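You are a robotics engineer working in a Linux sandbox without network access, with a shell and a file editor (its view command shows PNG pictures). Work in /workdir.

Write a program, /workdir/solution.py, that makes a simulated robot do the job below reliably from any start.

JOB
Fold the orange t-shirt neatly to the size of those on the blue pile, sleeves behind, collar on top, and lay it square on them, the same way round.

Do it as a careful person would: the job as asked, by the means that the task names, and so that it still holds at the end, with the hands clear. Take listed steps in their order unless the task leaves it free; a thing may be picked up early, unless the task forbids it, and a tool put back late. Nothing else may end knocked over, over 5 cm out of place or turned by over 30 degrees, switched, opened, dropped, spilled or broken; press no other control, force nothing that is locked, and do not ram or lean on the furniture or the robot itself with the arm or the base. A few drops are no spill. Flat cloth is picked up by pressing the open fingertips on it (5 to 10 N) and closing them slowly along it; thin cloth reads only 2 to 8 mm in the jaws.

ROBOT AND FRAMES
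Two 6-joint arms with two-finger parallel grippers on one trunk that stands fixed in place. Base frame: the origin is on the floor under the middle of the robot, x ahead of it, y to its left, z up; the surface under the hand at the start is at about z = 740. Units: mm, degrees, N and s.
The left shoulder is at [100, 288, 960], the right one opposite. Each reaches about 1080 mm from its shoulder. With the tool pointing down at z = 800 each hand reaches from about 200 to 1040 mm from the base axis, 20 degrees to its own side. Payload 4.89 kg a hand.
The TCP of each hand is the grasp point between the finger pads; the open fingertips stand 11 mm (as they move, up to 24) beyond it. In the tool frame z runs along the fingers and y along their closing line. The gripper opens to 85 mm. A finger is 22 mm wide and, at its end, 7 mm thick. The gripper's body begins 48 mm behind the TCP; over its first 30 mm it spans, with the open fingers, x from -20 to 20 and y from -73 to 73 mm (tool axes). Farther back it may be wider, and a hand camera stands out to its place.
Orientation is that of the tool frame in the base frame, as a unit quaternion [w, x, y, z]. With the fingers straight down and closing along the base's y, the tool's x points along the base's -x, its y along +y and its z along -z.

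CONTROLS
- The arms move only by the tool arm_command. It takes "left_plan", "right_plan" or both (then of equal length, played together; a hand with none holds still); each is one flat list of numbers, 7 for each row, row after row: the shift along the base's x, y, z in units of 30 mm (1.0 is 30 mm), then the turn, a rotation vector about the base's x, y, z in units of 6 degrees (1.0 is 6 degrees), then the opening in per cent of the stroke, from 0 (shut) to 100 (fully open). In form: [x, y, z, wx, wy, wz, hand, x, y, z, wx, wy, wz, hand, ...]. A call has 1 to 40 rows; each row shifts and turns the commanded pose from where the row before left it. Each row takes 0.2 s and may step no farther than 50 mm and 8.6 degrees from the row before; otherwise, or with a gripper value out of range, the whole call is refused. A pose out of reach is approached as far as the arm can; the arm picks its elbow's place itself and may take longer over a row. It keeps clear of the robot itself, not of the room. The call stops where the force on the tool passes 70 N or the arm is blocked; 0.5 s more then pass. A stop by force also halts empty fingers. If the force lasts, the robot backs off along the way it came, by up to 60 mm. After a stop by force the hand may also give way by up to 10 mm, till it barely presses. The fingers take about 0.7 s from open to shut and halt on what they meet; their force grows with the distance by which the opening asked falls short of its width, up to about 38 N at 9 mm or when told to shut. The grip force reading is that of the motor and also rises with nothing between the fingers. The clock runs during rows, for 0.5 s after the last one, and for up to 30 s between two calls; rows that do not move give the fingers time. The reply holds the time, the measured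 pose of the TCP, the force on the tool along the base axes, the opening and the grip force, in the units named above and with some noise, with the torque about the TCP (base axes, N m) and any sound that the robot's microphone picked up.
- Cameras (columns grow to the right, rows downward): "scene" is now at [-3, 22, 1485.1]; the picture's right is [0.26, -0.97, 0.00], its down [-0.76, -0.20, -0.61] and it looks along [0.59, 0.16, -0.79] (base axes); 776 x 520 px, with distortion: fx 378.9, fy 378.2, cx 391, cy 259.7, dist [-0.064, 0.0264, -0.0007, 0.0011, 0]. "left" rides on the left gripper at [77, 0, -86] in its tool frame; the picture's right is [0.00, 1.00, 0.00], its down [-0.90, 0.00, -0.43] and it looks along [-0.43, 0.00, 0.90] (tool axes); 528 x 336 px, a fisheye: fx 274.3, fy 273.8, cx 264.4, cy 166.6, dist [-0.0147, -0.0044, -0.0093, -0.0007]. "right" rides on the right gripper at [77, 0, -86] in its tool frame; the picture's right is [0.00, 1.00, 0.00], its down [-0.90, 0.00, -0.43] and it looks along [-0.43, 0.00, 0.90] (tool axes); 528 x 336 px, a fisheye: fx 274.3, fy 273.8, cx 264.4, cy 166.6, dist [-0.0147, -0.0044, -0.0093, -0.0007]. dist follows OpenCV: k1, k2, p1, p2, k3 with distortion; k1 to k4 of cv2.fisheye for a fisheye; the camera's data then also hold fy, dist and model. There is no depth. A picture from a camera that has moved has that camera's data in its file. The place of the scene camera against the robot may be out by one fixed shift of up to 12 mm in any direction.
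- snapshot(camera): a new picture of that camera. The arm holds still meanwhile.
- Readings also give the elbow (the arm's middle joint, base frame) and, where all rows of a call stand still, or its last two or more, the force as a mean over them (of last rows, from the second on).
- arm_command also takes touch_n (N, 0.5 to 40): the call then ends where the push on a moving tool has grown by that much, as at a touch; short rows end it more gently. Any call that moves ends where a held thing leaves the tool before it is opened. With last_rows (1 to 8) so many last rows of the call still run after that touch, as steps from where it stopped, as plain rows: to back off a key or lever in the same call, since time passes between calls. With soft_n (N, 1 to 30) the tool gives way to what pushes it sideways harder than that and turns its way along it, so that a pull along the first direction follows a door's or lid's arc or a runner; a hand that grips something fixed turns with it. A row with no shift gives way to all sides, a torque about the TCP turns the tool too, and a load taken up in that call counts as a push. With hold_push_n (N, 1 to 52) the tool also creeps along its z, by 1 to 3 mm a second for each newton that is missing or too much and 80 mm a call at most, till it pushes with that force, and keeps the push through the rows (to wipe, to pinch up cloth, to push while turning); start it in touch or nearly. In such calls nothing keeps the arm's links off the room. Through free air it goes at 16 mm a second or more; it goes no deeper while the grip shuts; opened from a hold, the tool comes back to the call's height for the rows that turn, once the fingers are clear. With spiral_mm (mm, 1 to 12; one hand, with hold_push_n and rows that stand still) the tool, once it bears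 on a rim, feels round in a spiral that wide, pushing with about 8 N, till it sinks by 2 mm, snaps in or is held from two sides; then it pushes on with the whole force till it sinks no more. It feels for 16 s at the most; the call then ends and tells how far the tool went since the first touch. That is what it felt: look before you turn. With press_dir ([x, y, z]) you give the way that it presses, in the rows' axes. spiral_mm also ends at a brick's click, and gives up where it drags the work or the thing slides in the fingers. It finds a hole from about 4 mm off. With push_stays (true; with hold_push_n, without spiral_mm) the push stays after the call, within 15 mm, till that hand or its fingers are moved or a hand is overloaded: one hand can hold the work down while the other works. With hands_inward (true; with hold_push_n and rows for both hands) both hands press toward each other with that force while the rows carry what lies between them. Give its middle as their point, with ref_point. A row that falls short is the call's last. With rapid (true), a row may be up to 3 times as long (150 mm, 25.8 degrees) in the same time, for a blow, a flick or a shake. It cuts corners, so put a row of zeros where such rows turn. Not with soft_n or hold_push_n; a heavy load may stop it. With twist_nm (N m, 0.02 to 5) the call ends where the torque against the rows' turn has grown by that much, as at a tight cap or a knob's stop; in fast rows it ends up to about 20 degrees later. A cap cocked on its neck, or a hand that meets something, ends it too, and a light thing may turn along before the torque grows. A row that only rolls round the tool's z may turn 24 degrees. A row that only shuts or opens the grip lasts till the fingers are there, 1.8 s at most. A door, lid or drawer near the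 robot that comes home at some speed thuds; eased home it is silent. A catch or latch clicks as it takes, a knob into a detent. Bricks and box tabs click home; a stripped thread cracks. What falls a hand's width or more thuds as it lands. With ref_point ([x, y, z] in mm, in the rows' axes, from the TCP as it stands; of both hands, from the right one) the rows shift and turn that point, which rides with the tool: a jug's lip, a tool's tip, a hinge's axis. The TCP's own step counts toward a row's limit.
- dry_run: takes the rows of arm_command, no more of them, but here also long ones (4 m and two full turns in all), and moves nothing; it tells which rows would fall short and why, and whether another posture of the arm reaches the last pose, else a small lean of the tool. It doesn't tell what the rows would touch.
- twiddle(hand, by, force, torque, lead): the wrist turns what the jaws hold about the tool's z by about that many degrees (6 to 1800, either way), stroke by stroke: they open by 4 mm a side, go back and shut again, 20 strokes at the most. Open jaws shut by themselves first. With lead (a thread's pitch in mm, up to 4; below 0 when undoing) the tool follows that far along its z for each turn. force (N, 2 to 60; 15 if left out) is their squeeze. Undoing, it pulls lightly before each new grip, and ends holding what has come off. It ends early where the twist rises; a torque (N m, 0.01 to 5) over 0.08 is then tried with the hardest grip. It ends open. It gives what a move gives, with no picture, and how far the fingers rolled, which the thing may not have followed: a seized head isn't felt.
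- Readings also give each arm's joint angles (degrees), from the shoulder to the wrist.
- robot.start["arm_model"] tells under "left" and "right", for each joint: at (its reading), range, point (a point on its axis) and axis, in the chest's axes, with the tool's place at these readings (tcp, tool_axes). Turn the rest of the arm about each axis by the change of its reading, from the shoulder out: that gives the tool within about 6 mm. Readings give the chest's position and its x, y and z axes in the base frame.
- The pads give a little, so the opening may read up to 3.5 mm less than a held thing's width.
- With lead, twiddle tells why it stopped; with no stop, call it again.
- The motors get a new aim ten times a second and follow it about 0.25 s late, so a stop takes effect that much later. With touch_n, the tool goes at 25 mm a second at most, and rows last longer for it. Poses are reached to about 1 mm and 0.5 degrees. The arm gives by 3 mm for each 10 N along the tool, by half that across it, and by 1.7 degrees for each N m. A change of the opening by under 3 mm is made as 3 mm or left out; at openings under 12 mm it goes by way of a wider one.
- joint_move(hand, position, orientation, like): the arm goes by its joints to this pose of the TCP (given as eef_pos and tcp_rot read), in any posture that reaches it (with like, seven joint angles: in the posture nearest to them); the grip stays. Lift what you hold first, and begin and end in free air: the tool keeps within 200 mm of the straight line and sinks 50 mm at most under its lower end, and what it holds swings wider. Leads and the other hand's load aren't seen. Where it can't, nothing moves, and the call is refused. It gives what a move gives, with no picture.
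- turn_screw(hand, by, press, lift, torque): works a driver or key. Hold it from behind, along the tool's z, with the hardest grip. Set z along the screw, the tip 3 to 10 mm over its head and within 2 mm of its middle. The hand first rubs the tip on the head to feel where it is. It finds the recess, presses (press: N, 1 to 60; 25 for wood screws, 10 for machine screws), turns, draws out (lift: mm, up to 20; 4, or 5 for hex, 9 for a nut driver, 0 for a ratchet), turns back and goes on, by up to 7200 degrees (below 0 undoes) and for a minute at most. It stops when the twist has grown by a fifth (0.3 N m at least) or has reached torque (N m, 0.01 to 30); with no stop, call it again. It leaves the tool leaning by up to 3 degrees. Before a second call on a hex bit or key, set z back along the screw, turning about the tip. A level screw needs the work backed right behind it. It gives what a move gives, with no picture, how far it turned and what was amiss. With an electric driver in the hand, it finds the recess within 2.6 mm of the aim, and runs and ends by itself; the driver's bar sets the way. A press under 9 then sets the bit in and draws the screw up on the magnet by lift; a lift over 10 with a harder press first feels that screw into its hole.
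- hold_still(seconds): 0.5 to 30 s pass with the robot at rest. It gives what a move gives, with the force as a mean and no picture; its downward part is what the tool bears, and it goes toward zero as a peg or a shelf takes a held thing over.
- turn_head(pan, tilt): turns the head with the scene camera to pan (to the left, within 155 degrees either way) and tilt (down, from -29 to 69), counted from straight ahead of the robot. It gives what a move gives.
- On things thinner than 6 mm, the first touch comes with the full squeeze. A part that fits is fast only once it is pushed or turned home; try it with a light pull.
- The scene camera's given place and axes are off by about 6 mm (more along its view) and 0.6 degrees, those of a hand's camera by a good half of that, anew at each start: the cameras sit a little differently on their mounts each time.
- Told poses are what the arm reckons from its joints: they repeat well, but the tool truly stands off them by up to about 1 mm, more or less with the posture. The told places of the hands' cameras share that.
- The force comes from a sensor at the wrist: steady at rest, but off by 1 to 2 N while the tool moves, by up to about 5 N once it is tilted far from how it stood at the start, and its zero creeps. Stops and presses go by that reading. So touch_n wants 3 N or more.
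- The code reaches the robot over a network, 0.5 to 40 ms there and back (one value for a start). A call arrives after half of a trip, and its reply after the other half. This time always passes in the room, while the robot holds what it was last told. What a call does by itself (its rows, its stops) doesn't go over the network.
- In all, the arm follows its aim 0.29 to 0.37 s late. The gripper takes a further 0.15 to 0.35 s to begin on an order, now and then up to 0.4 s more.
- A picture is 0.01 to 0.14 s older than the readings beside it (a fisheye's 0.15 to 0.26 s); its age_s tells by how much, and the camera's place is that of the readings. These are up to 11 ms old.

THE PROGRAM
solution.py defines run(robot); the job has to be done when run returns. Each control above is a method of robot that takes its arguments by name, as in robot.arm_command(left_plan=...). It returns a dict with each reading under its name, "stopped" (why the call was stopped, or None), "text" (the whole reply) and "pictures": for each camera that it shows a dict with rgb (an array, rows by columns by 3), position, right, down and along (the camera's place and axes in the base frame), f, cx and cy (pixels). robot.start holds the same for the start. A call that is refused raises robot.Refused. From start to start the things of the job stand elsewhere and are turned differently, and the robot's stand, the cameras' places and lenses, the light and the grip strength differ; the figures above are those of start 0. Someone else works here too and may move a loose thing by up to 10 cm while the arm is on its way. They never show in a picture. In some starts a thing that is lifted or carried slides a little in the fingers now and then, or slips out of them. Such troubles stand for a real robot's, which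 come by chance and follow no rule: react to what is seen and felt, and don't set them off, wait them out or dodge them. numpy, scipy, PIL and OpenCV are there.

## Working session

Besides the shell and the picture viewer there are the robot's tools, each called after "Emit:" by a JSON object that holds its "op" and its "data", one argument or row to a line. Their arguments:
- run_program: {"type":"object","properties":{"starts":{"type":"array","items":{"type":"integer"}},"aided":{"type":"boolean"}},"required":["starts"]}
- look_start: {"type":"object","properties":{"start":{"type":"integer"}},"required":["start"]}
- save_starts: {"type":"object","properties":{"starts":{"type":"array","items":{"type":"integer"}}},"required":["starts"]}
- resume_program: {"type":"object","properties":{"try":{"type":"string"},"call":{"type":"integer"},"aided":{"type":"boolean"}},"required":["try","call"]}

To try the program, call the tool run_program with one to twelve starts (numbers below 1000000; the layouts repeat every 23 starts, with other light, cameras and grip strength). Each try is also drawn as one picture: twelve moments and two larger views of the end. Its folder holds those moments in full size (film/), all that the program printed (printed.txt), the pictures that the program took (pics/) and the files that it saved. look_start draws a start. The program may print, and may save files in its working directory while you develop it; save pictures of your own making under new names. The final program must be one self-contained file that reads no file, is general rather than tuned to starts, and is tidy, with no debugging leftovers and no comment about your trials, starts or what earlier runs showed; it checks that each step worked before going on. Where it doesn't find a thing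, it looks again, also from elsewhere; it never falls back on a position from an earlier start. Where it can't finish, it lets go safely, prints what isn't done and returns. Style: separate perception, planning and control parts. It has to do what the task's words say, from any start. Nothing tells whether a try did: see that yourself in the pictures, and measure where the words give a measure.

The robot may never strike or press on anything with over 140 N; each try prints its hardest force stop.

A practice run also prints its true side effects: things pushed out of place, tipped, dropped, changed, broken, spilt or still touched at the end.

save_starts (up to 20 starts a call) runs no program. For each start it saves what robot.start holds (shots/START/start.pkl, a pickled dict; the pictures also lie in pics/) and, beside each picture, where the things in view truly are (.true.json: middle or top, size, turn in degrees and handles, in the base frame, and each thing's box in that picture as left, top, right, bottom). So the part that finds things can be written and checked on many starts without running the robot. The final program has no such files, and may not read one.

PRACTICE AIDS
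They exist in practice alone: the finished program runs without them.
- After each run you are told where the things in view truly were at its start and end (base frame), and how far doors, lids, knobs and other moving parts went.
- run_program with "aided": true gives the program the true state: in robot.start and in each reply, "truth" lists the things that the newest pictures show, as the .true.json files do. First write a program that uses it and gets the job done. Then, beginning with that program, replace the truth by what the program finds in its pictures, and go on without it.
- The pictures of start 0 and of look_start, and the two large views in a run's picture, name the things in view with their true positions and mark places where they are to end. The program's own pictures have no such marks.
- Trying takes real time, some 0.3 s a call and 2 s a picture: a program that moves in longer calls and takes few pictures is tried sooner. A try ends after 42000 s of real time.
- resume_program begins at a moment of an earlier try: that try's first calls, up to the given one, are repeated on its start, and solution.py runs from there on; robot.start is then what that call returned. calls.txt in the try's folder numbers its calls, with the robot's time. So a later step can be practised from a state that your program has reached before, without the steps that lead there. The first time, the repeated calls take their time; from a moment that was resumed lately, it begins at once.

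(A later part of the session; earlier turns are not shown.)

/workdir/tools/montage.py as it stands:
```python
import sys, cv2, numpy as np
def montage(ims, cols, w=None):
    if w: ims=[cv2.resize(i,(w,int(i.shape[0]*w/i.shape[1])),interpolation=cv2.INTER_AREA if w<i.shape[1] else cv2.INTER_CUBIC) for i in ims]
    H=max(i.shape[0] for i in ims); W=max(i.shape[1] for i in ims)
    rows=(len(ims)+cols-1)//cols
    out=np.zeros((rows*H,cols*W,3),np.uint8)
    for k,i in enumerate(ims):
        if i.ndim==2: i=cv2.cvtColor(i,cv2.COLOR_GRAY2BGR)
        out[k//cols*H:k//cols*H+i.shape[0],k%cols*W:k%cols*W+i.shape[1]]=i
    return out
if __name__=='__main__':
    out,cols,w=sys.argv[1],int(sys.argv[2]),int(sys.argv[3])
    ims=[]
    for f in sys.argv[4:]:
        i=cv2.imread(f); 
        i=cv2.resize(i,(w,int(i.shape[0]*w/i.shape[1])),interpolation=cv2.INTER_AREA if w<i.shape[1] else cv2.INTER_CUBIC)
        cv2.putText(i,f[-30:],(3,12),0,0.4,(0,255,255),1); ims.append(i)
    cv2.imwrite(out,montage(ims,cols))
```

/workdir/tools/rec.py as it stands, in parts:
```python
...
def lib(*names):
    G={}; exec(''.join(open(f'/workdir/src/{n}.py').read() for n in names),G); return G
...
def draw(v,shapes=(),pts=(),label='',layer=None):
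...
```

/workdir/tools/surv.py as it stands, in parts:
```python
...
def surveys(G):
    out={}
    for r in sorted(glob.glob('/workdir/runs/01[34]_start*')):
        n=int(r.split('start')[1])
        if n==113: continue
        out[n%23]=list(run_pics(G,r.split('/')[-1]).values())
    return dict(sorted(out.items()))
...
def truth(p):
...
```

View /workdir/runs/007_start5/film.png

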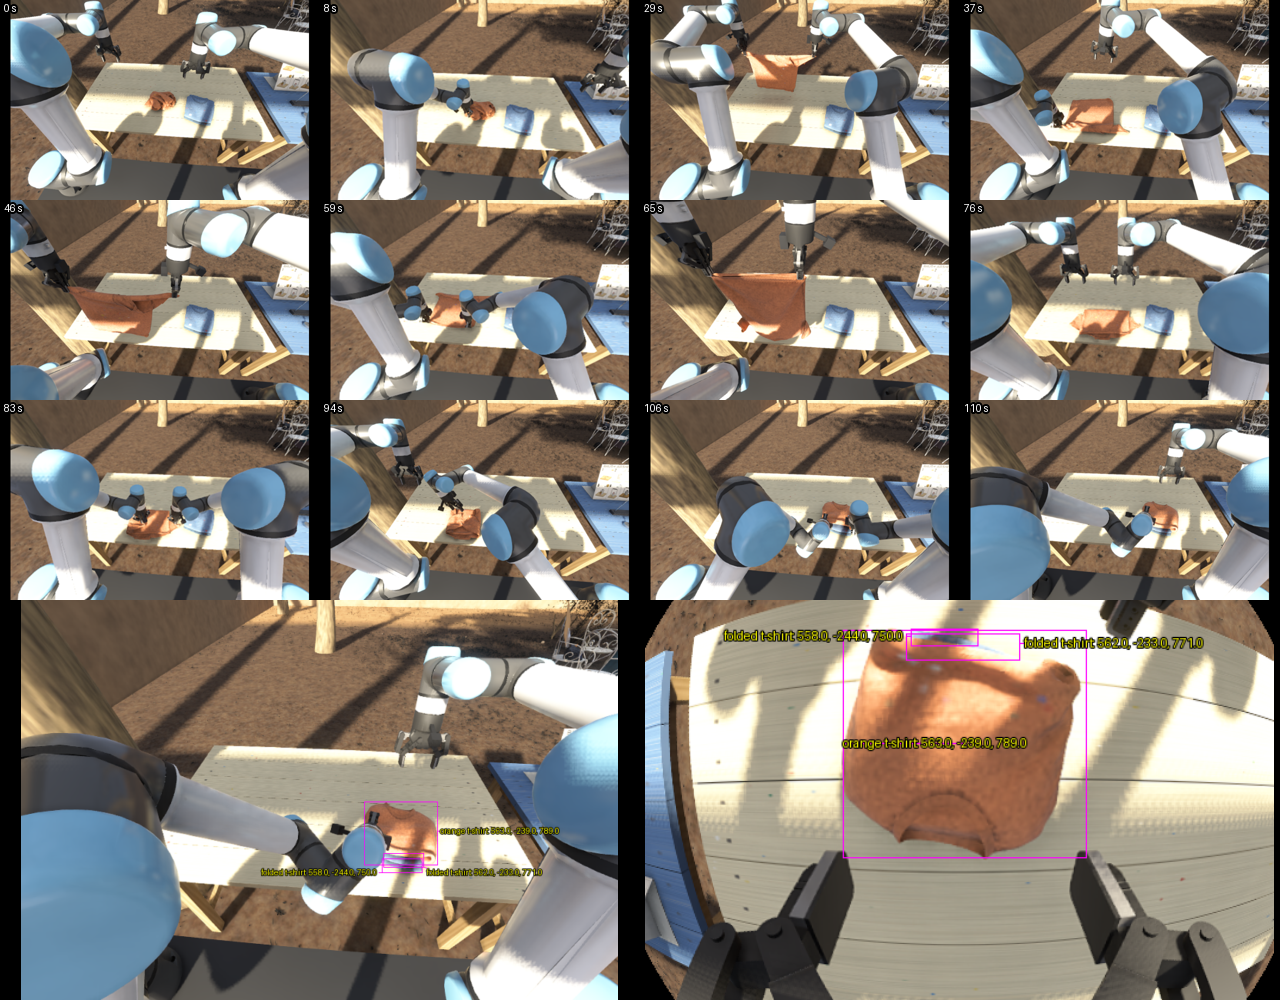

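```bash
cd /workdir; python3 tools/surv.py; ls runs/012_start5 runs/012_start5/pics; cut -c1-200 runs/012_start5/printed.txt; cut -c1-200 runs/007_start13/printed.txt | grep -v refine | head -70
```

```text
runs/012_start5:
calls.txt
film
film.png
log.pkl
pics
printed.txt
solution.py

runs/012_start5/pics:
080_left.json
080_left.png
081_right.json
081_right.png
083_left.json
083_left.png
084_right.json
084_right.png
089_left.json
089_left.png
090_scene.json
090_scene.png
095_right.json
095_right.png
096_scene.json
096_scene.png
099_left.json
099_left.png
100_right.json
100_right.png
101_scene.json
101_scene.png
104_right.json
104_right.png
106_right.json
106_right.png
110_right.json
110_right.png
111_scene.json
111_scene.png
113_left.json
113_left.png
114_right.json
114_right.png
117_left.json
117_left.png
118_right.json
118_right.png
121_left.json
121_left.png
122_right.json
122_right.png
123_scene.json
123_scene.png
125_left.json
125_left.png
126_right.json
126_right.png
127_scene.json
127_scene.png
132_right.json
132_right.png
133_scene.json
133_scene.png
135_left.json
135_left.png
140_right.json
140_right.png
142_right.json
142_right.png
145_right.json
145_right.png
146_scene.json
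146_scene.png
half [360.78136968 161.87222706] 1.8604092027159986 0.5436567068099976
#3 pinch t78.1 W7  | [509,395,826] F[0.0,-0.4,0.2] w31.2 | [524,-61,825] F[-0.3,0.1,-0.1] w31.2
     refine [513. 403.] [-1. -3.]
     refine [528. -69.] [-2.  4.]
#6 pinch t79.6 W17  | [508,393,743] F[-0.9,-0.4,4.7] w31.2 | [522,-57,742] F[-0.5,0.3,2.2] w31.2
     press {'left': np.float64(4.5), 'right': np.float64(2.3)}
#7 pinch t81.2 W34  | [508,392,743] F[-0.3,-1.1,6.6] w2.9 | [521,-56,743] F[-1.1,1.1,5.8] w3.3
#8 fold_side t83.7 W68  | [510,149,754] F[-0.1,0.6,1.4] w2.9 | [521,-56,743] F[-1.4,1.4,6.3] w3.3
#11 release t86.2 W102  | [535,104,863] F[0.1,-0.1,0.1] w23.5 | [521,-56,743] F[-1.1,0.7,6.0] w3.3
#12 sides t88.1 W129  | [506,466,1040] F[-0.5,0.3,-0.9] w85.1 | [522,-57,743] F[-1.2,0.2,7.1] w3.3
#13 fold_side t90.5 W154  | [506,466,1040] F[-0.2,0.3,-0.6] w85.1 | [509,184,760] F[0.0,-0.8,-0.5] w3.3
#16 release t92.9 W178  | [506,465,1040] F[-0.1,0.0,-0.4] w85.1 | [532,231,870] F[-0.1,0.2,-0.4] w24.0
#17 look t94.6 W180  | [516,301,1020] F[-0.8,0.2,-0.6] w85.1 | [516,31,1020] F[-0.5,0.4,-0.5] w85.1
     truth [[401,208,763],[431,84,758],[489,207,774],[485,139,753]] neck [376.0, 154.0, 742.0] top 780.0
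package [  19.76773267 -101.27271992] [264.80146712 103.62452683]
#21 slide t96.5 W185  | [516,301,1020] F[-0.3,0.7,-0.6] w85.1 | [718,-275,889] F[-0.2,0.2,-0.2] w85.1
#22 slide t98.1 W187  | [516,301,1020] F[-0.6,0.2,-0.3] w85.1 | [714,-273,734] F[-0.1,0.4,-0.1] w85.1
#24 slide t99.6 W190  | [516,300,1020] F[-0.1,0.2,-0.3] w85.1 | [651,-257,734] F[1.3,-0.5,0.4] w85.1
   pile [523.0, -221.0, 771.0] -106.0
#26 slide t101.2 W194  | [516,300,1020] F[-0.3,0.0,-0.5] w85.1 | [689,-267,888] F[-0.3,0.3,-0.5] w85.1
#27 look t102.5 W197  | [516,300,1020] F[-0.2,0.4,-0.6] w85.1 | [559,-222,1040] F[-0.3,-0.6,-1.0] w85.1
     truth [[401,208,763],[431,84,758],[489,207,774],[485,139,753]] neck [376.0, 154.0, 742.0] top 780.0
pile [ 523. -221.] -196.0
#30 pinch t104.7 W201  | [622,255,825] F[-0.6,0.3,-0.1] w36.1 | [627,90,825] F[-0.3,-0.3,0.1] w36.1
     refine [626. 254.] [-5. -4.]
     refine [631.  89.] [ 0. -6.]
#33 pinch t106.2 W213  | [617,250,748] F[-0.3,0.1,2.3] w36.1 | [628,83,747] F[0.6,-0.2,2.0] w36.1
     press {'left': np.float64(2.4), 'right': np.float64(1.9)}
#34 pinch t107.8 W239  | [617,250,748] F[-0.8,-0.3,6.8] w4.0 | [627,83,748] F[-2.3,0.0,7.2] w4.8
#37 flip t111.8 W380  | [697,-175,1049] F[-0.2,-1.2,0.5] w3.5 | [646,-353,1048] F[0.1,0.9,-0.5] w4.0
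   held 185.01726998837967
     truth [[658,-201,833],[635,-315,852],[620,-259,891],[658,-260,907]] neck [666.0, -258.0, 800.0] top 1061.0
#41 flip t115.1 W530  | [444,-102,793] F[2.0,-2.1,4.4] w4.0 | [393,-280,793] F[1.8,0.4,2.9] w4.4
     truth [[618,-189,783],[588,-287,794],[521,-237,782],[532,-187,782]] neck [644.0, -250.0, 782.0] top 813.0
#45 release t118.2 W597  | [404,-90,901] F[0.2,0.5,-0.1] w24.0 | [352,-267,901] F[0.1,0.3,0.2] w24.4
#46 run t120.0 W600  | [600,250,1000] F[0.1,-0.2,0.1] w24.0 | [352,-268,901] F[-0.1,0.2,-0.3] w24.4
#47 look t121.9 W603  | [600,250,1000] F[0.0,-0.2,0.1] w24.0 | [558,-221,1039] F[-0.4,-0.2,-0.6] w84.7
     truth [[618,-189,783],[589,-287,793],[521,-237,782],[532,-187,782]] neck [645.0, -251.0, 781.0] top 816.0
#50 profile t124.9 W610  | [586,-1,810] F[-2.0,-1.0,0.9] w85.1 | [558,-221,1040] F[-0.2,-0.3,-0.4] w84.7
#52 profile t126.1 W613  | [587,0,960] F[-1.9,-0.7,0.2] w85.1 | [558,-221,1040] F[-0.3,0.1,-0.6] w84.7
#53 slide t127.4 W615  | [587,0,960] F[-2.2,-0.4,0.0] w85.1 | [367,-176,889] F[0.1,0.6,0.8] w84.7
#54 slide t129.0 W617  | [587,1,960] F[-1.9,-0.7,0.3] w85.1 | [372,-178,737] F[0.4,0.2,1.1] w84.7
#56 slide t132.2 W657  | [587,1,960] F[-1.8,-1.3,0.4] w85.1 | [560,-231,739] F[-1.2,1.5,3.1] w85.1
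   pile [676.0, -257.0, 771.0] -102.0
#58 slide t133.8 W665  | [587,0,960] F[-1.5,-1.0,0.6] w85.1 | [521,-220,886] F[0.0,0.1,0.3] w84.7
#59 look t135.3 W667  | [587,0,960] F[-2.0,-0.9,0.2] w85.1 | [722,-268,1040] F[-0.8,-0.2,-0.7] w84.7
     truth [[769,-219,783],[746,-319,793],[675,-273,782],[683,-222,782]] neck [800.0, -279.0, 781.0] top 816.0
     truth [[513,-41,742],[581,-88,745],[582,-145,741],[533,28,741]] neck [691.0, -80.0, 749.0] top 828.0
#1 job t1.1 W2  | [674,208,997] F[0.1,-0.2,0.1] w85.3 | [602,-312,991] F[0.0,0.1,0.1] w85.3
#2 job t2.6 W5  | [626,-60,1040] F[-0.3,-0.6,0.3] w85.3 | [755,-385,1070] F[-0.3,0.1,0.6] w85.3
far [494.  38.] [533.0, 28.0, 741.0]
#6 job t4.2 W12  | [625,-59,1040] F[-0.4,-0.2,0.0] w85.3 | [499,-520,1080] F[0.2,0.6,-0.1] w85.3
#7 pinch t5.7 W15  | [515,29,825] F[0.3,-0.1,0.0] w40.3 | [500,-520,1080] F[0.2,0.0,0.3] w85.3
     tip [514.  28.] [ 5. -7.]
#9 pinch t7.0 W29  | [519,21,743] F[-0.4,-0.6,4.5] w40.3 | [500,-520,1080] F[0.4,0.0,0.1] w85.3
     press {'left': np.float64(4.5)}
#10 pinch t9.3 W82  | [520,21,745] F[-0.6,-0.5,10.3] w6.1 | [500,-520,1080] F[0.1,-0.2,0.1] w85.3
#12 job t12.2 W155  | [639,-99,1336] F[0.8,-0.1,-0.8] w5.8 | [500,-520,1080] F[0.4,0.2,0.3] w85.3
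#13 job t18.1 W298  | [641,429,761] F[-0.3,-1.0,0.0] w5.8 | [674,-40,1070] F[-0.3,-0.5,0.6] w85.3
     truth [[694,240,741],[576,32,741],[647,28,742],[639,417,748]] neck [691.0, 183.0, 742.0] top 794.0
#15 pinch t20.3 W360  | [641,429,761] F[-0.1,-0.7,0.2] w5.8 | [596,20,825] F[0.1,-0.1,0.8] w40.3
     tip [595.  21.] [-11.  14.]
#17 pinch t21.6 W399  | [641,429,761] F[0.0,-0.7,0.1] w5.8 | [585,36,744] F[-1.0,-1.4,7.4] w40.7
     press {'right': np.float64(6.6)}
#18 pinch t27.3 W570  | [641,429,761] F[-0.2,-1.1,0.2] w5.8 | [585,36,746] F[-1.4,2.3,9.5] w6.1
#20 hang t29.7 W636  | [860,335,1110] F[0.3,-2.0,-0.5] w5.8 | [859,-97,1106] F[0.4,1.8,-1.0] w5.0
   held 430 T 1.9
     truth [[826,136,896],[866,-103,1095],[848,-20,816],[857,324,1097]] neck [850.0, 251.0, 876.0] top 1130.0
#22 lay t33.2 W728  | [490,335,754] F[0.2,-1.7,0.2] w5.8 | [491,-94,754] F[1.1,0.8,1.3] w4.7
#23 release t35.3 W784  | [490,335,754] F[0.1,-1.0,0.3] w5.8 | [482,-103,864] F[-0.3,0.1,-0.6] w24.1
#24 look t37.2 W835  | [490,335,754] F[0.4,-1.2,0.5] w5.8 | [715,60,1140] F[0.4,-0.2,-0.7] w85.3
     truth [[677,125,742],[498,-87,750],[783,-15,746],[494,325,743]] neck [723.0, 256.0, 742.0] top 775.0
diag [727.3906218  253.05425015] -143.72438908863137 0.7211898565292358
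c2 [789.32029479 -24.00299232] [783. -15.]
#27 pinch t39.2 W887  | [490,335,754] F[0.0,-1.1,-0.1] w5.8 | [779,-9,824] F[0.0,0.1,0.7] w31.3
#29 pinch t40.5 W921  | [490,335,754] F[-0.1,-1.2,0.1] w5.8 | [779,-7,742] F[0.5,0.1,1.1] w31.3
     press {'right': np.float64(0.4)}
#30 pinch t42.0 W961  | [490,335,754] F[0.3,-1.3,0.2] w5.8 | [779,-7,743] F[-0.9,0.0,5.2] w2.5
#32 hang t44.5 W1018  | [420,330,1150] F[-0.3,-1.4,-0.5] w5.8 | [420,-110,1148] F[0.6,0.3,-0.3] w2.5
#33 hang t45.4 W1034  | [420,342,1150] F[0.1,-1.0,-0.6] w5.8 | [420,-123,1150] F[-0.3,1.0,-0.6] w2.5
#34 hang t46.3 W1053  | [421,355,1150] F[-0.2,-2.9,-0.5] w5.8 | [420,-135,1150] F[0.0,2.3,-0.4] w2.5
   held 490 T 2.6
     truth [[424,331,861],[420,32,822],[420,-141,1152],[420,344,1138]] neck [439.0, 114.0, 1032.0] top 1171.0
#36 lay t50.0 W1139  | [829,355,754] F[-0.9,-2.8,-0.1] w5.8 | [830,-135,755] F[-0.4,1.8,0.1] w2.5
#37 release t52.0 W1166  | [838,364,865] F[-0.3,-0.2,-0.6] w23.8 | [839,-144,865] F[-0.1,-0.3,-0.4] w24.5
#38 look t54.1 W1170  | [645,246,1119] F[-1.1,-0.5,-0.1] w85.3 | [645,-25,1120] F[-0.9,0.0,0.3] w85.3
     truth [[545,350,750],[512,15,749],[842,-110,747],[824,348,747]] neck [733.0, 123.0, 742.0] top 770.0
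skirt [992.7497313  127.53673894] 173.73640207573905 0.6994287967681885
#42 pinch t56.5 W1178  | [558,337,826] F[0.3,-0.5,-0.2] w31.0 | [524,16,825] F[0.5,-0.3,0.3] w31.7
#45 pinch t57.8 W1189  | [563,341,743] F[-1.1,-0.1,3.9] w31.0 | [525,16,743] F[-0.9,-0.6,4.4] w31.7
     press {'left': np.float64(4.1), 'right': np.float64(4.1)}
#46 pinch t59.3 W1214  | [564,340,743] F[-0.9,-1.8,8.6] w2.9 | [525,17,743] F[-0.4,0.8,6.6] w2.5
#49 hang t61.8 W1258  | [398,255,1248] F[-0.3,-1.1,-1.0] w2.9 | [400,-55,1247] F[0.3,0.4,-0.4] w2.5
#50 hang t62.7 W1271  | [400,259,1250] F[0.1,-0.9,-0.6] w2.9 | [400,-58,1250] F[0.1,0.5,-0.4] w2.5
#51 hang t63.5 W1284  | [400,264,1249] F[-0.2,-0.8,0.0] w2.5 | [400,-64,1250] F[0.1,0.7,0.0] w2.5
#52 hang t64.4 W1295  | [401,268,1251] F[-0.4,-2.0,-0.5] w2.5 | [400,-68,1250] F[0.1,1.3,0.0] w2.5
   held 337 T 1.7
     truth [[393,268,1261],[387,-69,1258],[392,-74,882],[401,308,895]] neck [409.0, 102.0, 810.0] top 1262.0
#54 job t67.5 W1345  | [774,268,940] F[0.1,-1.6,-0.2] w2.9 | [775,-69,940] F[-0.2,0.8,-0.4] w2.5
     truth [[767,268,949],[762,-70,948],[577,-122,743],[606,320,741]] neck [471.0, 99.0, 742.0] top 951.0
#58 job t69.7 W1383  | [576,269,855] F[-0.3,-1.2,0.2] w2.9 | [575,-68,854] F[-0.3,0.8,0.9] w2.5
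     truth [[572,269,866],[564,-69,866],[577,-122,743],[607,320,741]] neck [471.0, 99.0, 742.0] top 868.0
shoulders [464.07083998 105.98050159] -3.4123957827691154 0.6200597286224365
#62 job t71.5 W1419  | [515,272,754] F[0.1,-1.5,-0.1] w2.5 | [496,-65,755] F[0.5,0.5,0.5] w2.5
#63 release t73.8 W1449  | [511,283,864] F[-0.1,-0.6,-0.6] w23.8 | [490,-76,864] F[0.2,-0.3,-0.4] w24.5
#64 look t75.3 W1452  | [619,234,1070] F[-0.2,-0.4,-0.1] w85.3 | [619,-36,1069] F[-0.5,-0.2,0.1] w85.3
     truth [[502,276,750],[484,-67,750],[577,-123,744],[607,321,741]] neck [466.0, 99.0, 742.0] top 767.0
half [458.36886592 113.49244206] -6.90533432116132 0.42591509222984314
#68 pinch t76.9 W1458  | [653,312,826] F[0.1,-0.9,0.2] w31.0 | [600,-126,826] F[-0.1,0.2,0.5] w31.7
#71 pinch t78.3 W1473  | [650,305,745] F[-1.7,0.6,7.7] w31.3 | [597,-117,743] F[0.6,-0.2,3.2] w31.7
     press {'left': np.float64(7.5), 'right': np.float64(2.7)}
#72 pinch t79.8 W1515  | [649,304,745] F[-1.6,-2.3,8.2] w3.2 | [597,-116,743] F[-0.4,1.6,6.8] w2.5
#75 fold_sleeve t81.8 W1568  | [617,121,753] F[0.2,-0.6,1.7] w2.9 | [597,-116,743] F[-0.5,1.1,6.5] w2.5
#77 release t84.1 W1621  | [637,72,863] F[0.1,-0.5,-0.6] w24.1 | [597,-116,743] F[-0.3,0.9,6.3] w2.5
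#78 job t85.8 W1653  | [645,367,1069] F[-1.0,-0.8,-0.1] w85.3 | [597,-116,743] F[-1.6,0.3,7.8] w2.5
#80 fold_sleeve t87.9 W1692  | [645,367,1069] F[-1.2,-0.7,0.1] w85.3 | [612,68,756] F[0.5,-0.3,0.5] w2.2
#82 release t90.2 W1721  | [645,367,1069] F[-1.0,-0.6,0.0] w85.3 | [619,77,867] F[0.0,0.2,-0.2] w24.1
```

View /workdir/view/a.png

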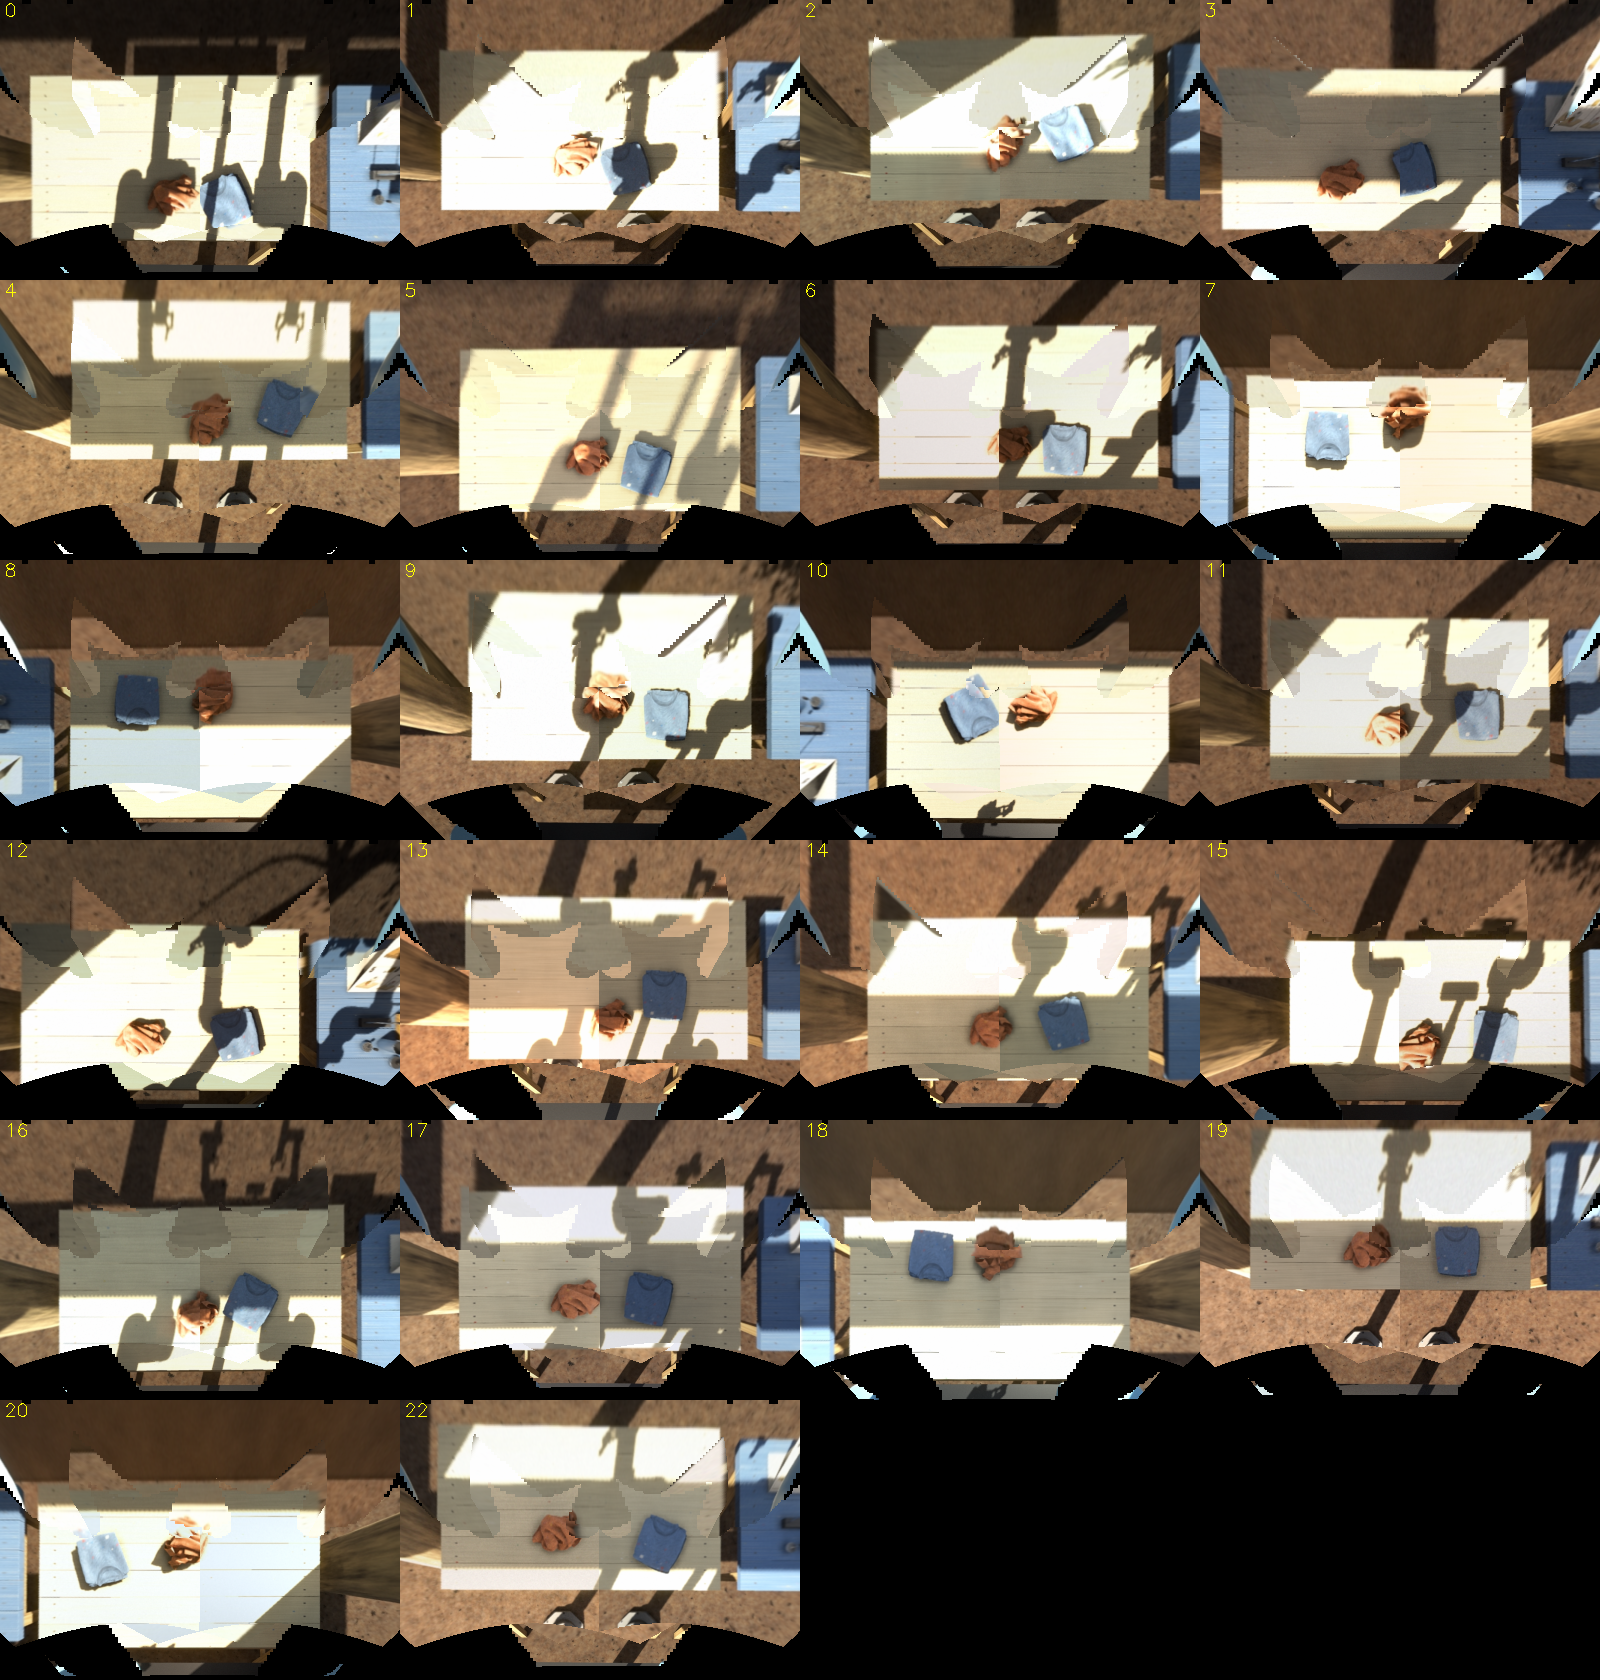

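View /workdir/runs/012_start5/film.png

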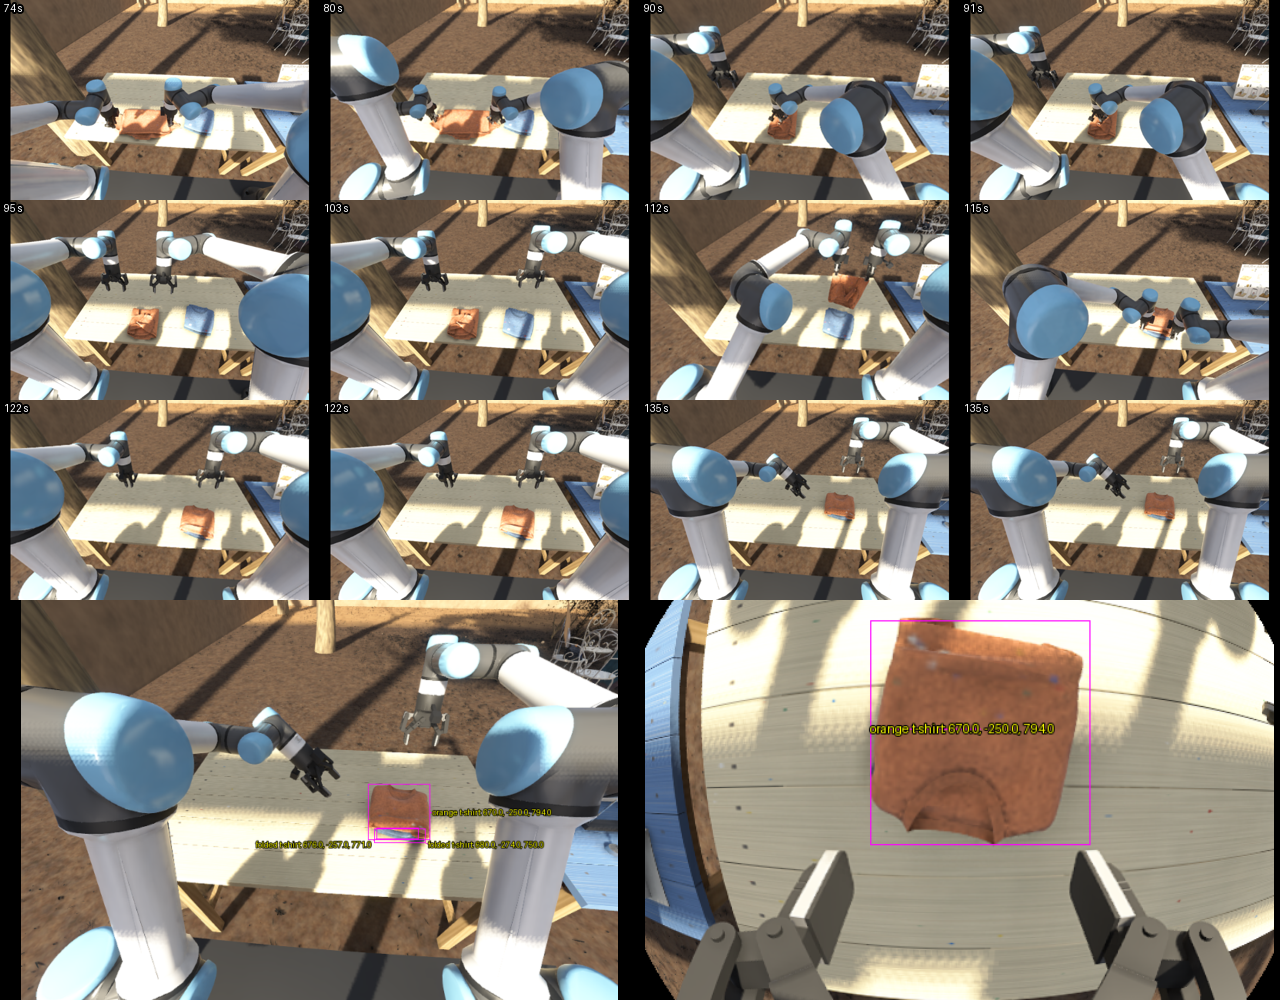

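```bash
cd /workdir; cat tools/tables.json; cat > /tmp/c1.py <<'E'
import sys; sys.path.insert(0,'/workdir/tools')
from surv import *
G=lib('p0_head','p1_see','p2_kin')
np.set_printoptions(precision=2,suppress=True,linewidth=200)
for n,p in surveys(G).items():
    sh,pl=truth(p); c=np.array(sh['centre'][:2]); out=[]
    for cam in p[:5]:
        v=G['TopView']([cam],(c[0]-130,c[0]+130 if n in (7,8,10,18,20,21) else c[0]+400,-500,500),judge=lambda c,w:(c[...,0]*0,c[...,0]*0+1),cell=4)
        col,_,w=v.layers[0]; ok=(w>0)&(np.linalg.norm(v.xy-c,axis=-1)>170)&(np.linalg.norm(v.xy-pl['centre'][:2],axis=-1)>200)&(col.max(-1)<200)&(col.min(-1)>30)
        t=np.median(np.log(col[ok][:,[0,2]]/col[ok][:,[1]]),0) if ok.sum()>30 else np.array([9,9.])
        wl=G['white_level'](cam['rgb']); out.append(f"{t[0]:5.2f},{t[1]:5.2f}({ok.sum():4d}) W{np.log(wl[0]/wl[1]):5.2f},{np.log(wl[2]/wl[1]):5.2f},{wl[1]:.0f}")
    print(f'{n:2d}',' | '.join(out))
E
python3 /tmp/c1.py
```

```text
{"0":[305,1127,-555,858],"5":[347,1157,-696,699],"13":[400,1200,-759,642],"14":[296,1110,-744,657],"15":[200,1005,-855,555],"7":[200,1013,-657,756],"10":[206,1025,-837,576],"19":[627,1430,-660,744]}
 0  0.07,-0.21(7319) W 0.00,-0.08,254 |  0.08,-0.20(7482) W 0.00, 0.00,255 |  0.06,-0.19(8665) W-0.01, 0.01,245 |  0.07,-0.21(5864) W 0.01,-0.10,252 |  0.07,-0.20(5052) W-0.00,-0.03,255
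 1  0.12,-0.25( 717) W 0.00, 0.00,255 |  0.11,-0.25(1648) W 0.00, 0.00,255 |  0.12,-0.25(2493) W-0.00,-0.02,254 |  0.12,-0.25( 868) W 0.00, 0.00,255 |  0.11,-0.25( 950) W-0.00,-0.06,255
 2  0.02,-0.19(3715) W 0.00, 0.00,255 |  0.07,-0.20(4628) W 0.00, 0.00,255 |  0.07,-0.22(6656) W-0.00,-0.07,230 |  0.02,-0.19(4028) W-0.01,-0.00,255 |  0.07,-0.21(1652) W 0.00, 0.00,255
 3  0.11,-0.16(14845) W 0.00,-0.01,255 |  0.06,-0.14(14988) W-0.00,-0.05,255 |  0.09,-0.15(18055) W 0.00, 0.00,255 |  0.11,-0.16(8316) W 0.01,-0.08,253 |  0.06,-0.14(11418) W-0.00,-0.00,255
 4  0.08,-0.28(9596) W 0.00,-0.05,255 |  0.05,-0.22(10306) W 0.00, 0.00,255 |  0.09,-0.27(16030) W-0.00,-0.01,255 |  0.08,-0.28(14401) W 0.00,-0.05,254 |  0.05,-0.22(5976) W 0.00, 0.00,255
 5  0.09,-0.17(1351) W-0.00,-0.06,255 |  0.06,-0.18(2605) W 0.01,-0.10,253 |  0.09,-0.18(2861) W 0.00, 0.00,255 |  0.10,-0.17(1874) W-0.00,-0.06,255 |  0.06,-0.17(1513) W-0.00,-0.13,255
 6  0.17,-0.27( 443) W 0.03,-0.01,231 |  0.13,-0.27( 399) W-0.00,-0.06,246 |  0.11,-0.21(1828) W-0.00,-0.01,255 |  0.17,-0.26( 952) W 0.00,-0.00,255 |  0.14,-0.27( 230) W-0.00,-0.03,255
 7  9.00, 9.00(  13) W 0.00, 0.00,255 |  9.00, 9.00(   0) W 0.02,-0.08,251 |  0.05,-0.16(  81) W 0.01,-0.05,236 |  9.00, 9.00(  23) W-0.00,-0.03,255 |  0.07,-0.17(  92) W 0.00, 0.00,240
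 8  0.04,-0.19(5091) W-0.07, 0.01,226 |  0.10,-0.21(4897) W 0.00, 0.00,255 |  0.11,-0.24(4999) W-0.00,-0.00,255 |  0.04,-0.18(2003) W-0.06,-0.06,223 |  0.10,-0.21(4869) W 0.00, 0.00,235
 9  0.11,-0.20( 777) W 0.00, 0.00,255 |  0.11,-0.32( 106) W-0.02,-0.03,255 |  0.09,-0.24(2346) W 0.00, 0.00,255 |  0.11,-0.24(2067) W 0.00, 0.00,255 |  0.06,-0.27( 184) W-0.02,-0.08,224
10  9.00, 9.00(  15) W-0.00,-0.04,254 |  9.00, 9.00(   0) W 0.00,-0.06,254 |  9.00, 9.00(   1) W-0.00,-0.01,254 |  9.00, 9.00(   0) W 0.00,-0.03,255 |  9.00, 9.00(   2) W 0.05,-0.08,241
11  0.11,-0.23(2191) W 0.00,-0.02,236 |  0.13,-0.23(3135) W 0.00, 0.00,235 |  0.12,-0.20(3095) W-0.00,-0.01,255 |  0.11,-0.22(1354) W 0.00,-0.06,222 |  0.14,-0.23(1855) W 0.00, 0.00,235
12  0.12,-0.28(1307) W 0.00, 0.00,255 |  0.14,-0.25(1071) W 0.00,-0.04,255 |  0.06,-0.20(2625) W-0.04,-0.07,227 |  0.12,-0.26( 459) W 0.00, 0.00,255 |  0.13,-0.24( 618) W-0.00,-0.01,255
13  0.18,-0.24(3318) W 0.00, 0.00,255 |  0.12,-0.20(13288) W 0.02,-0.02,250 |  0.08,-0.18(16524) W 0.00, 0.00,255 |  0.20,-0.25(7882) W 0.00, 0.00,255 |  0.11,-0.20(9270) W 0.00, 0.00,255
14  0.13,-0.23(7703) W-0.00,-0.00,255 |  0.06,-0.21(7432) W 0.00, 0.00,255 |  0.13,-0.24(8552) W 0.00, 0.00,255 |  0.13,-0.24(6310) W 0.00, 0.00,255 |  0.05,-0.21(3752) W 0.00, 0.00,255
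15  0.15,-0.28(5332) W 0.00, 0.00,255 |  0.15,-0.28(6635) W 0.01,-0.03,248 |  0.17,-0.27(6924) W 0.00, 0.00,255 |  0.15,-0.26(4212) W 0.00, 0.00,255 |  0.15,-0.26(4318) W 0.00,-0.02,255
16  0.01,-0.16(15795) W 0.00, 0.00,255 |  0.05,-0.19(16173) W 0.00,-0.00,255 |  0.05,-0.19(18225) W-0.00,-0.06,247 |  0.01,-0.16(8904) W 0.00, 0.00,255 |  0.05,-0.19(11369) W-0.00,-0.00,255
17  0.05,-0.14(12422) W-0.00,-0.00,255 |  0.05,-0.13(13398) W-0.00, 0.01,232 |  0.05,-0.11(15452) W-0.00, 0.03,238 |  0.05,-0.14(9848) W 0.00,-0.01,242 |  0.05,-0.13(8280) W-0.00, 0.01,228
18  0.04,-0.15(4613) W 0.00, 0.00,255 |  0.04,-0.14(4737) W 0.00, 0.00,255 | -0.00,-0.13(4928) W 0.00, 0.00,255 |  0.04,-0.15(1155) W 0.00, 0.00,255 |  0.04,-0.13(2844) W-0.01, 0.01,244
19  0.09,-0.15(4997) W 0.00, 0.00,255 |  0.11,-0.17(4722) W 0.00, 0.00,255 |  0.09,-0.17(7882) W-0.01,-0.00,242 |  0.10,-0.16(6141) W 0.01, 0.00,236 |  0.11,-0.17(3664) W 0.00, 0.00,255
20  9.00, 9.00(  16) W-0.01,-0.00,255 |  9.00, 9.00(  12) W-0.05, 0.00,255 |  9.00, 9.00(   1) W 0.00, 0.00,255 |  9.00, 9.00(  12) W 0.00, 0.00,255 | -0.01,-0.05(  51) W-0.01,-0.00,255
22  0.08,-0.16(7153) W 0.03,-0.03,244 |  0.04,-0.14(7489) W 0.00, 0.00,255 |  0.05,-0.17(14570) W 0.00, 0.00,255 |  0.08,-0.18(12086) W 0.00, 0.00,255 |  0.04,-0.14(7678) W 0.00, 0.00,255
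```

```bash
cd /workdir; cat > /tmp/c2.py <<'E'
import sys; sys.path.insert(0,'/workdir/tools')
from surv import *
G=lib('p0_head','p1_see','p2_kin')
ims=[]
for n,p in surveys(G).items():
    sh,pl=truth(p); c=np.array(sh['centre'][:2]); k=3 if c[1]>pl['centre'][1] else 4
    v=G['TopView']([p[k]],(c[0]-190,c[0]+190,c[1]-190,c[1]+190),height=6)
    ims+= [draw(v,layer=0,label=str(n)),draw(v,pts=[sh['own_corners'][3]])]
cv2.imwrite('/workdir/view/a.png',montage(ims,8))
E
python3 /tmp/c2.py
```

```text
(no output)
```

View /workdir/view/a.png

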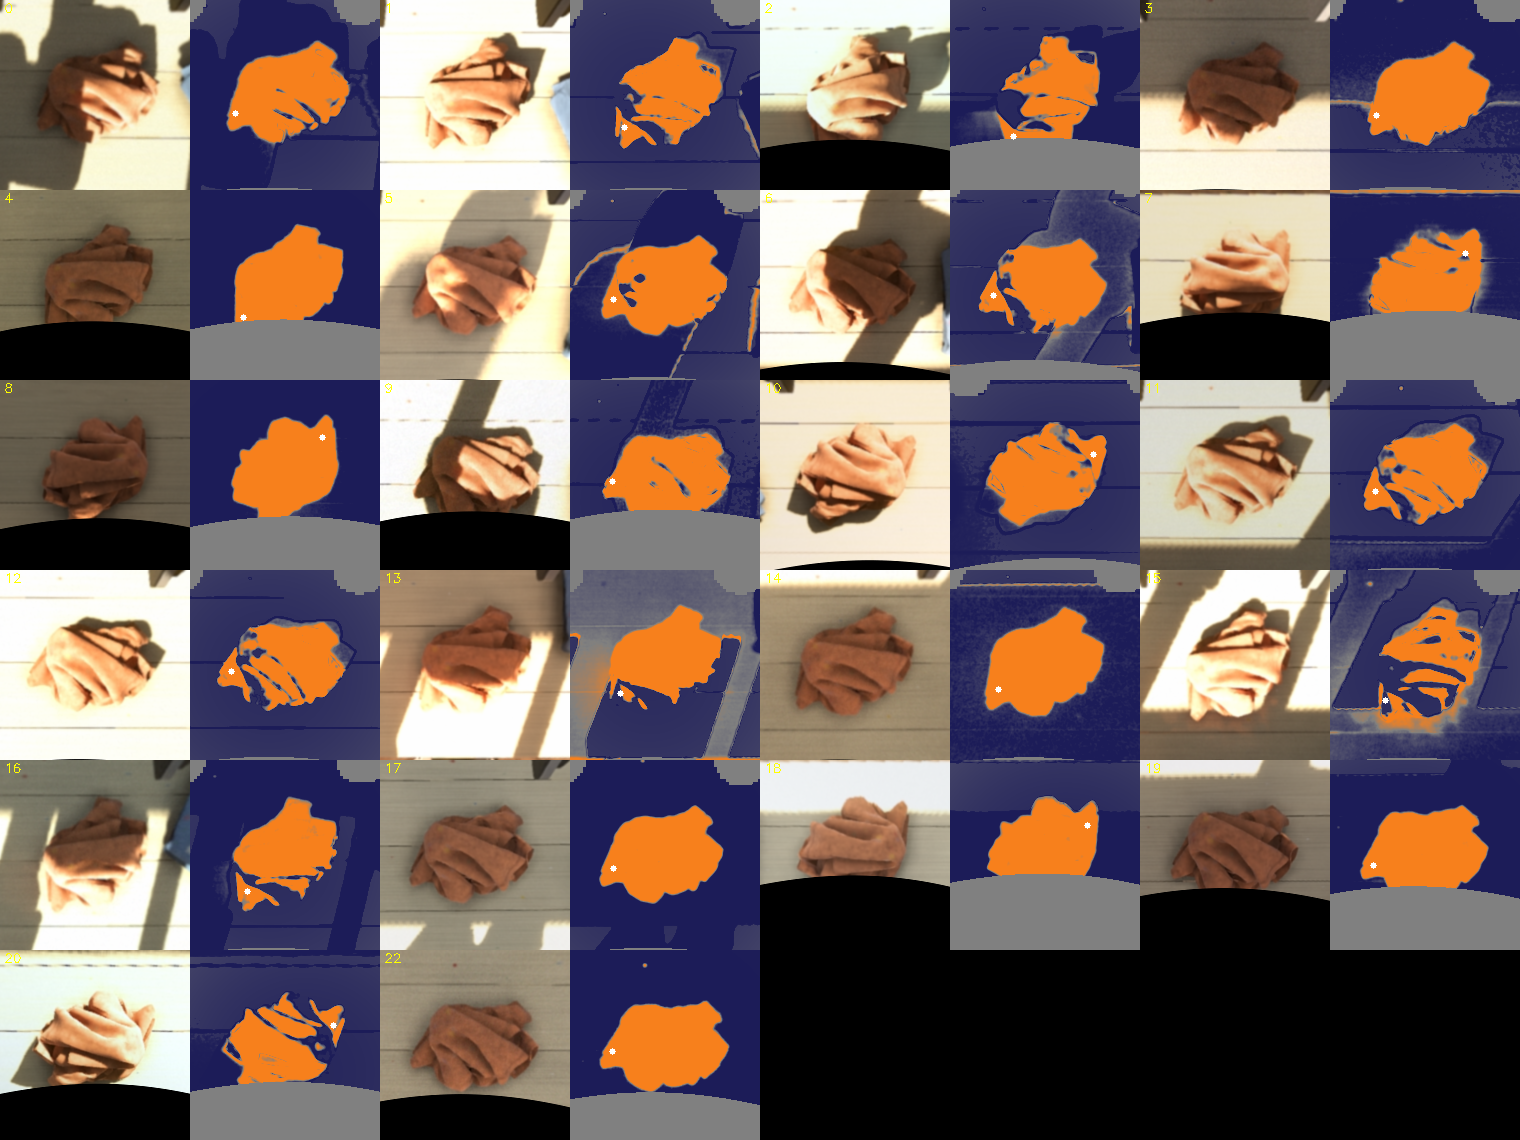

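```bash
cd /workdir; cat > /tmp/c3.py <<'E'
import sys; sys.path.insert(0,'/workdir/tools')
from surv import *
G=lib('p0_head','p1_see','p2_kin')
ims=[]; S=surveys(G)
for n in (1,2,13,15,16,20):
    p=S[n]
    sh,pl=truth(p); c=np.array(sh['centre'][:2]); k=3 if c[1]>pl['centre'][1] else 4
    for kk in (k,2):
        v=G['TopView']([p[kk]],(c[0]-150,c[0]+150,c[1]-150,c[1]+150),height=6,cell=1.2); col=v.layers[0][0][::-1,::-1]
        ims+=[draw(v,layer=0,label=str(n))]+[np.clip((col[...,i]-175)*3.2,0,255).astype(np.uint8) for i in (1,2)]
cv2.imwrite('/workdir/view/a.png',montage(ims,6))
E
python3 /tmp/c3.py
```

```text
(no output)
```

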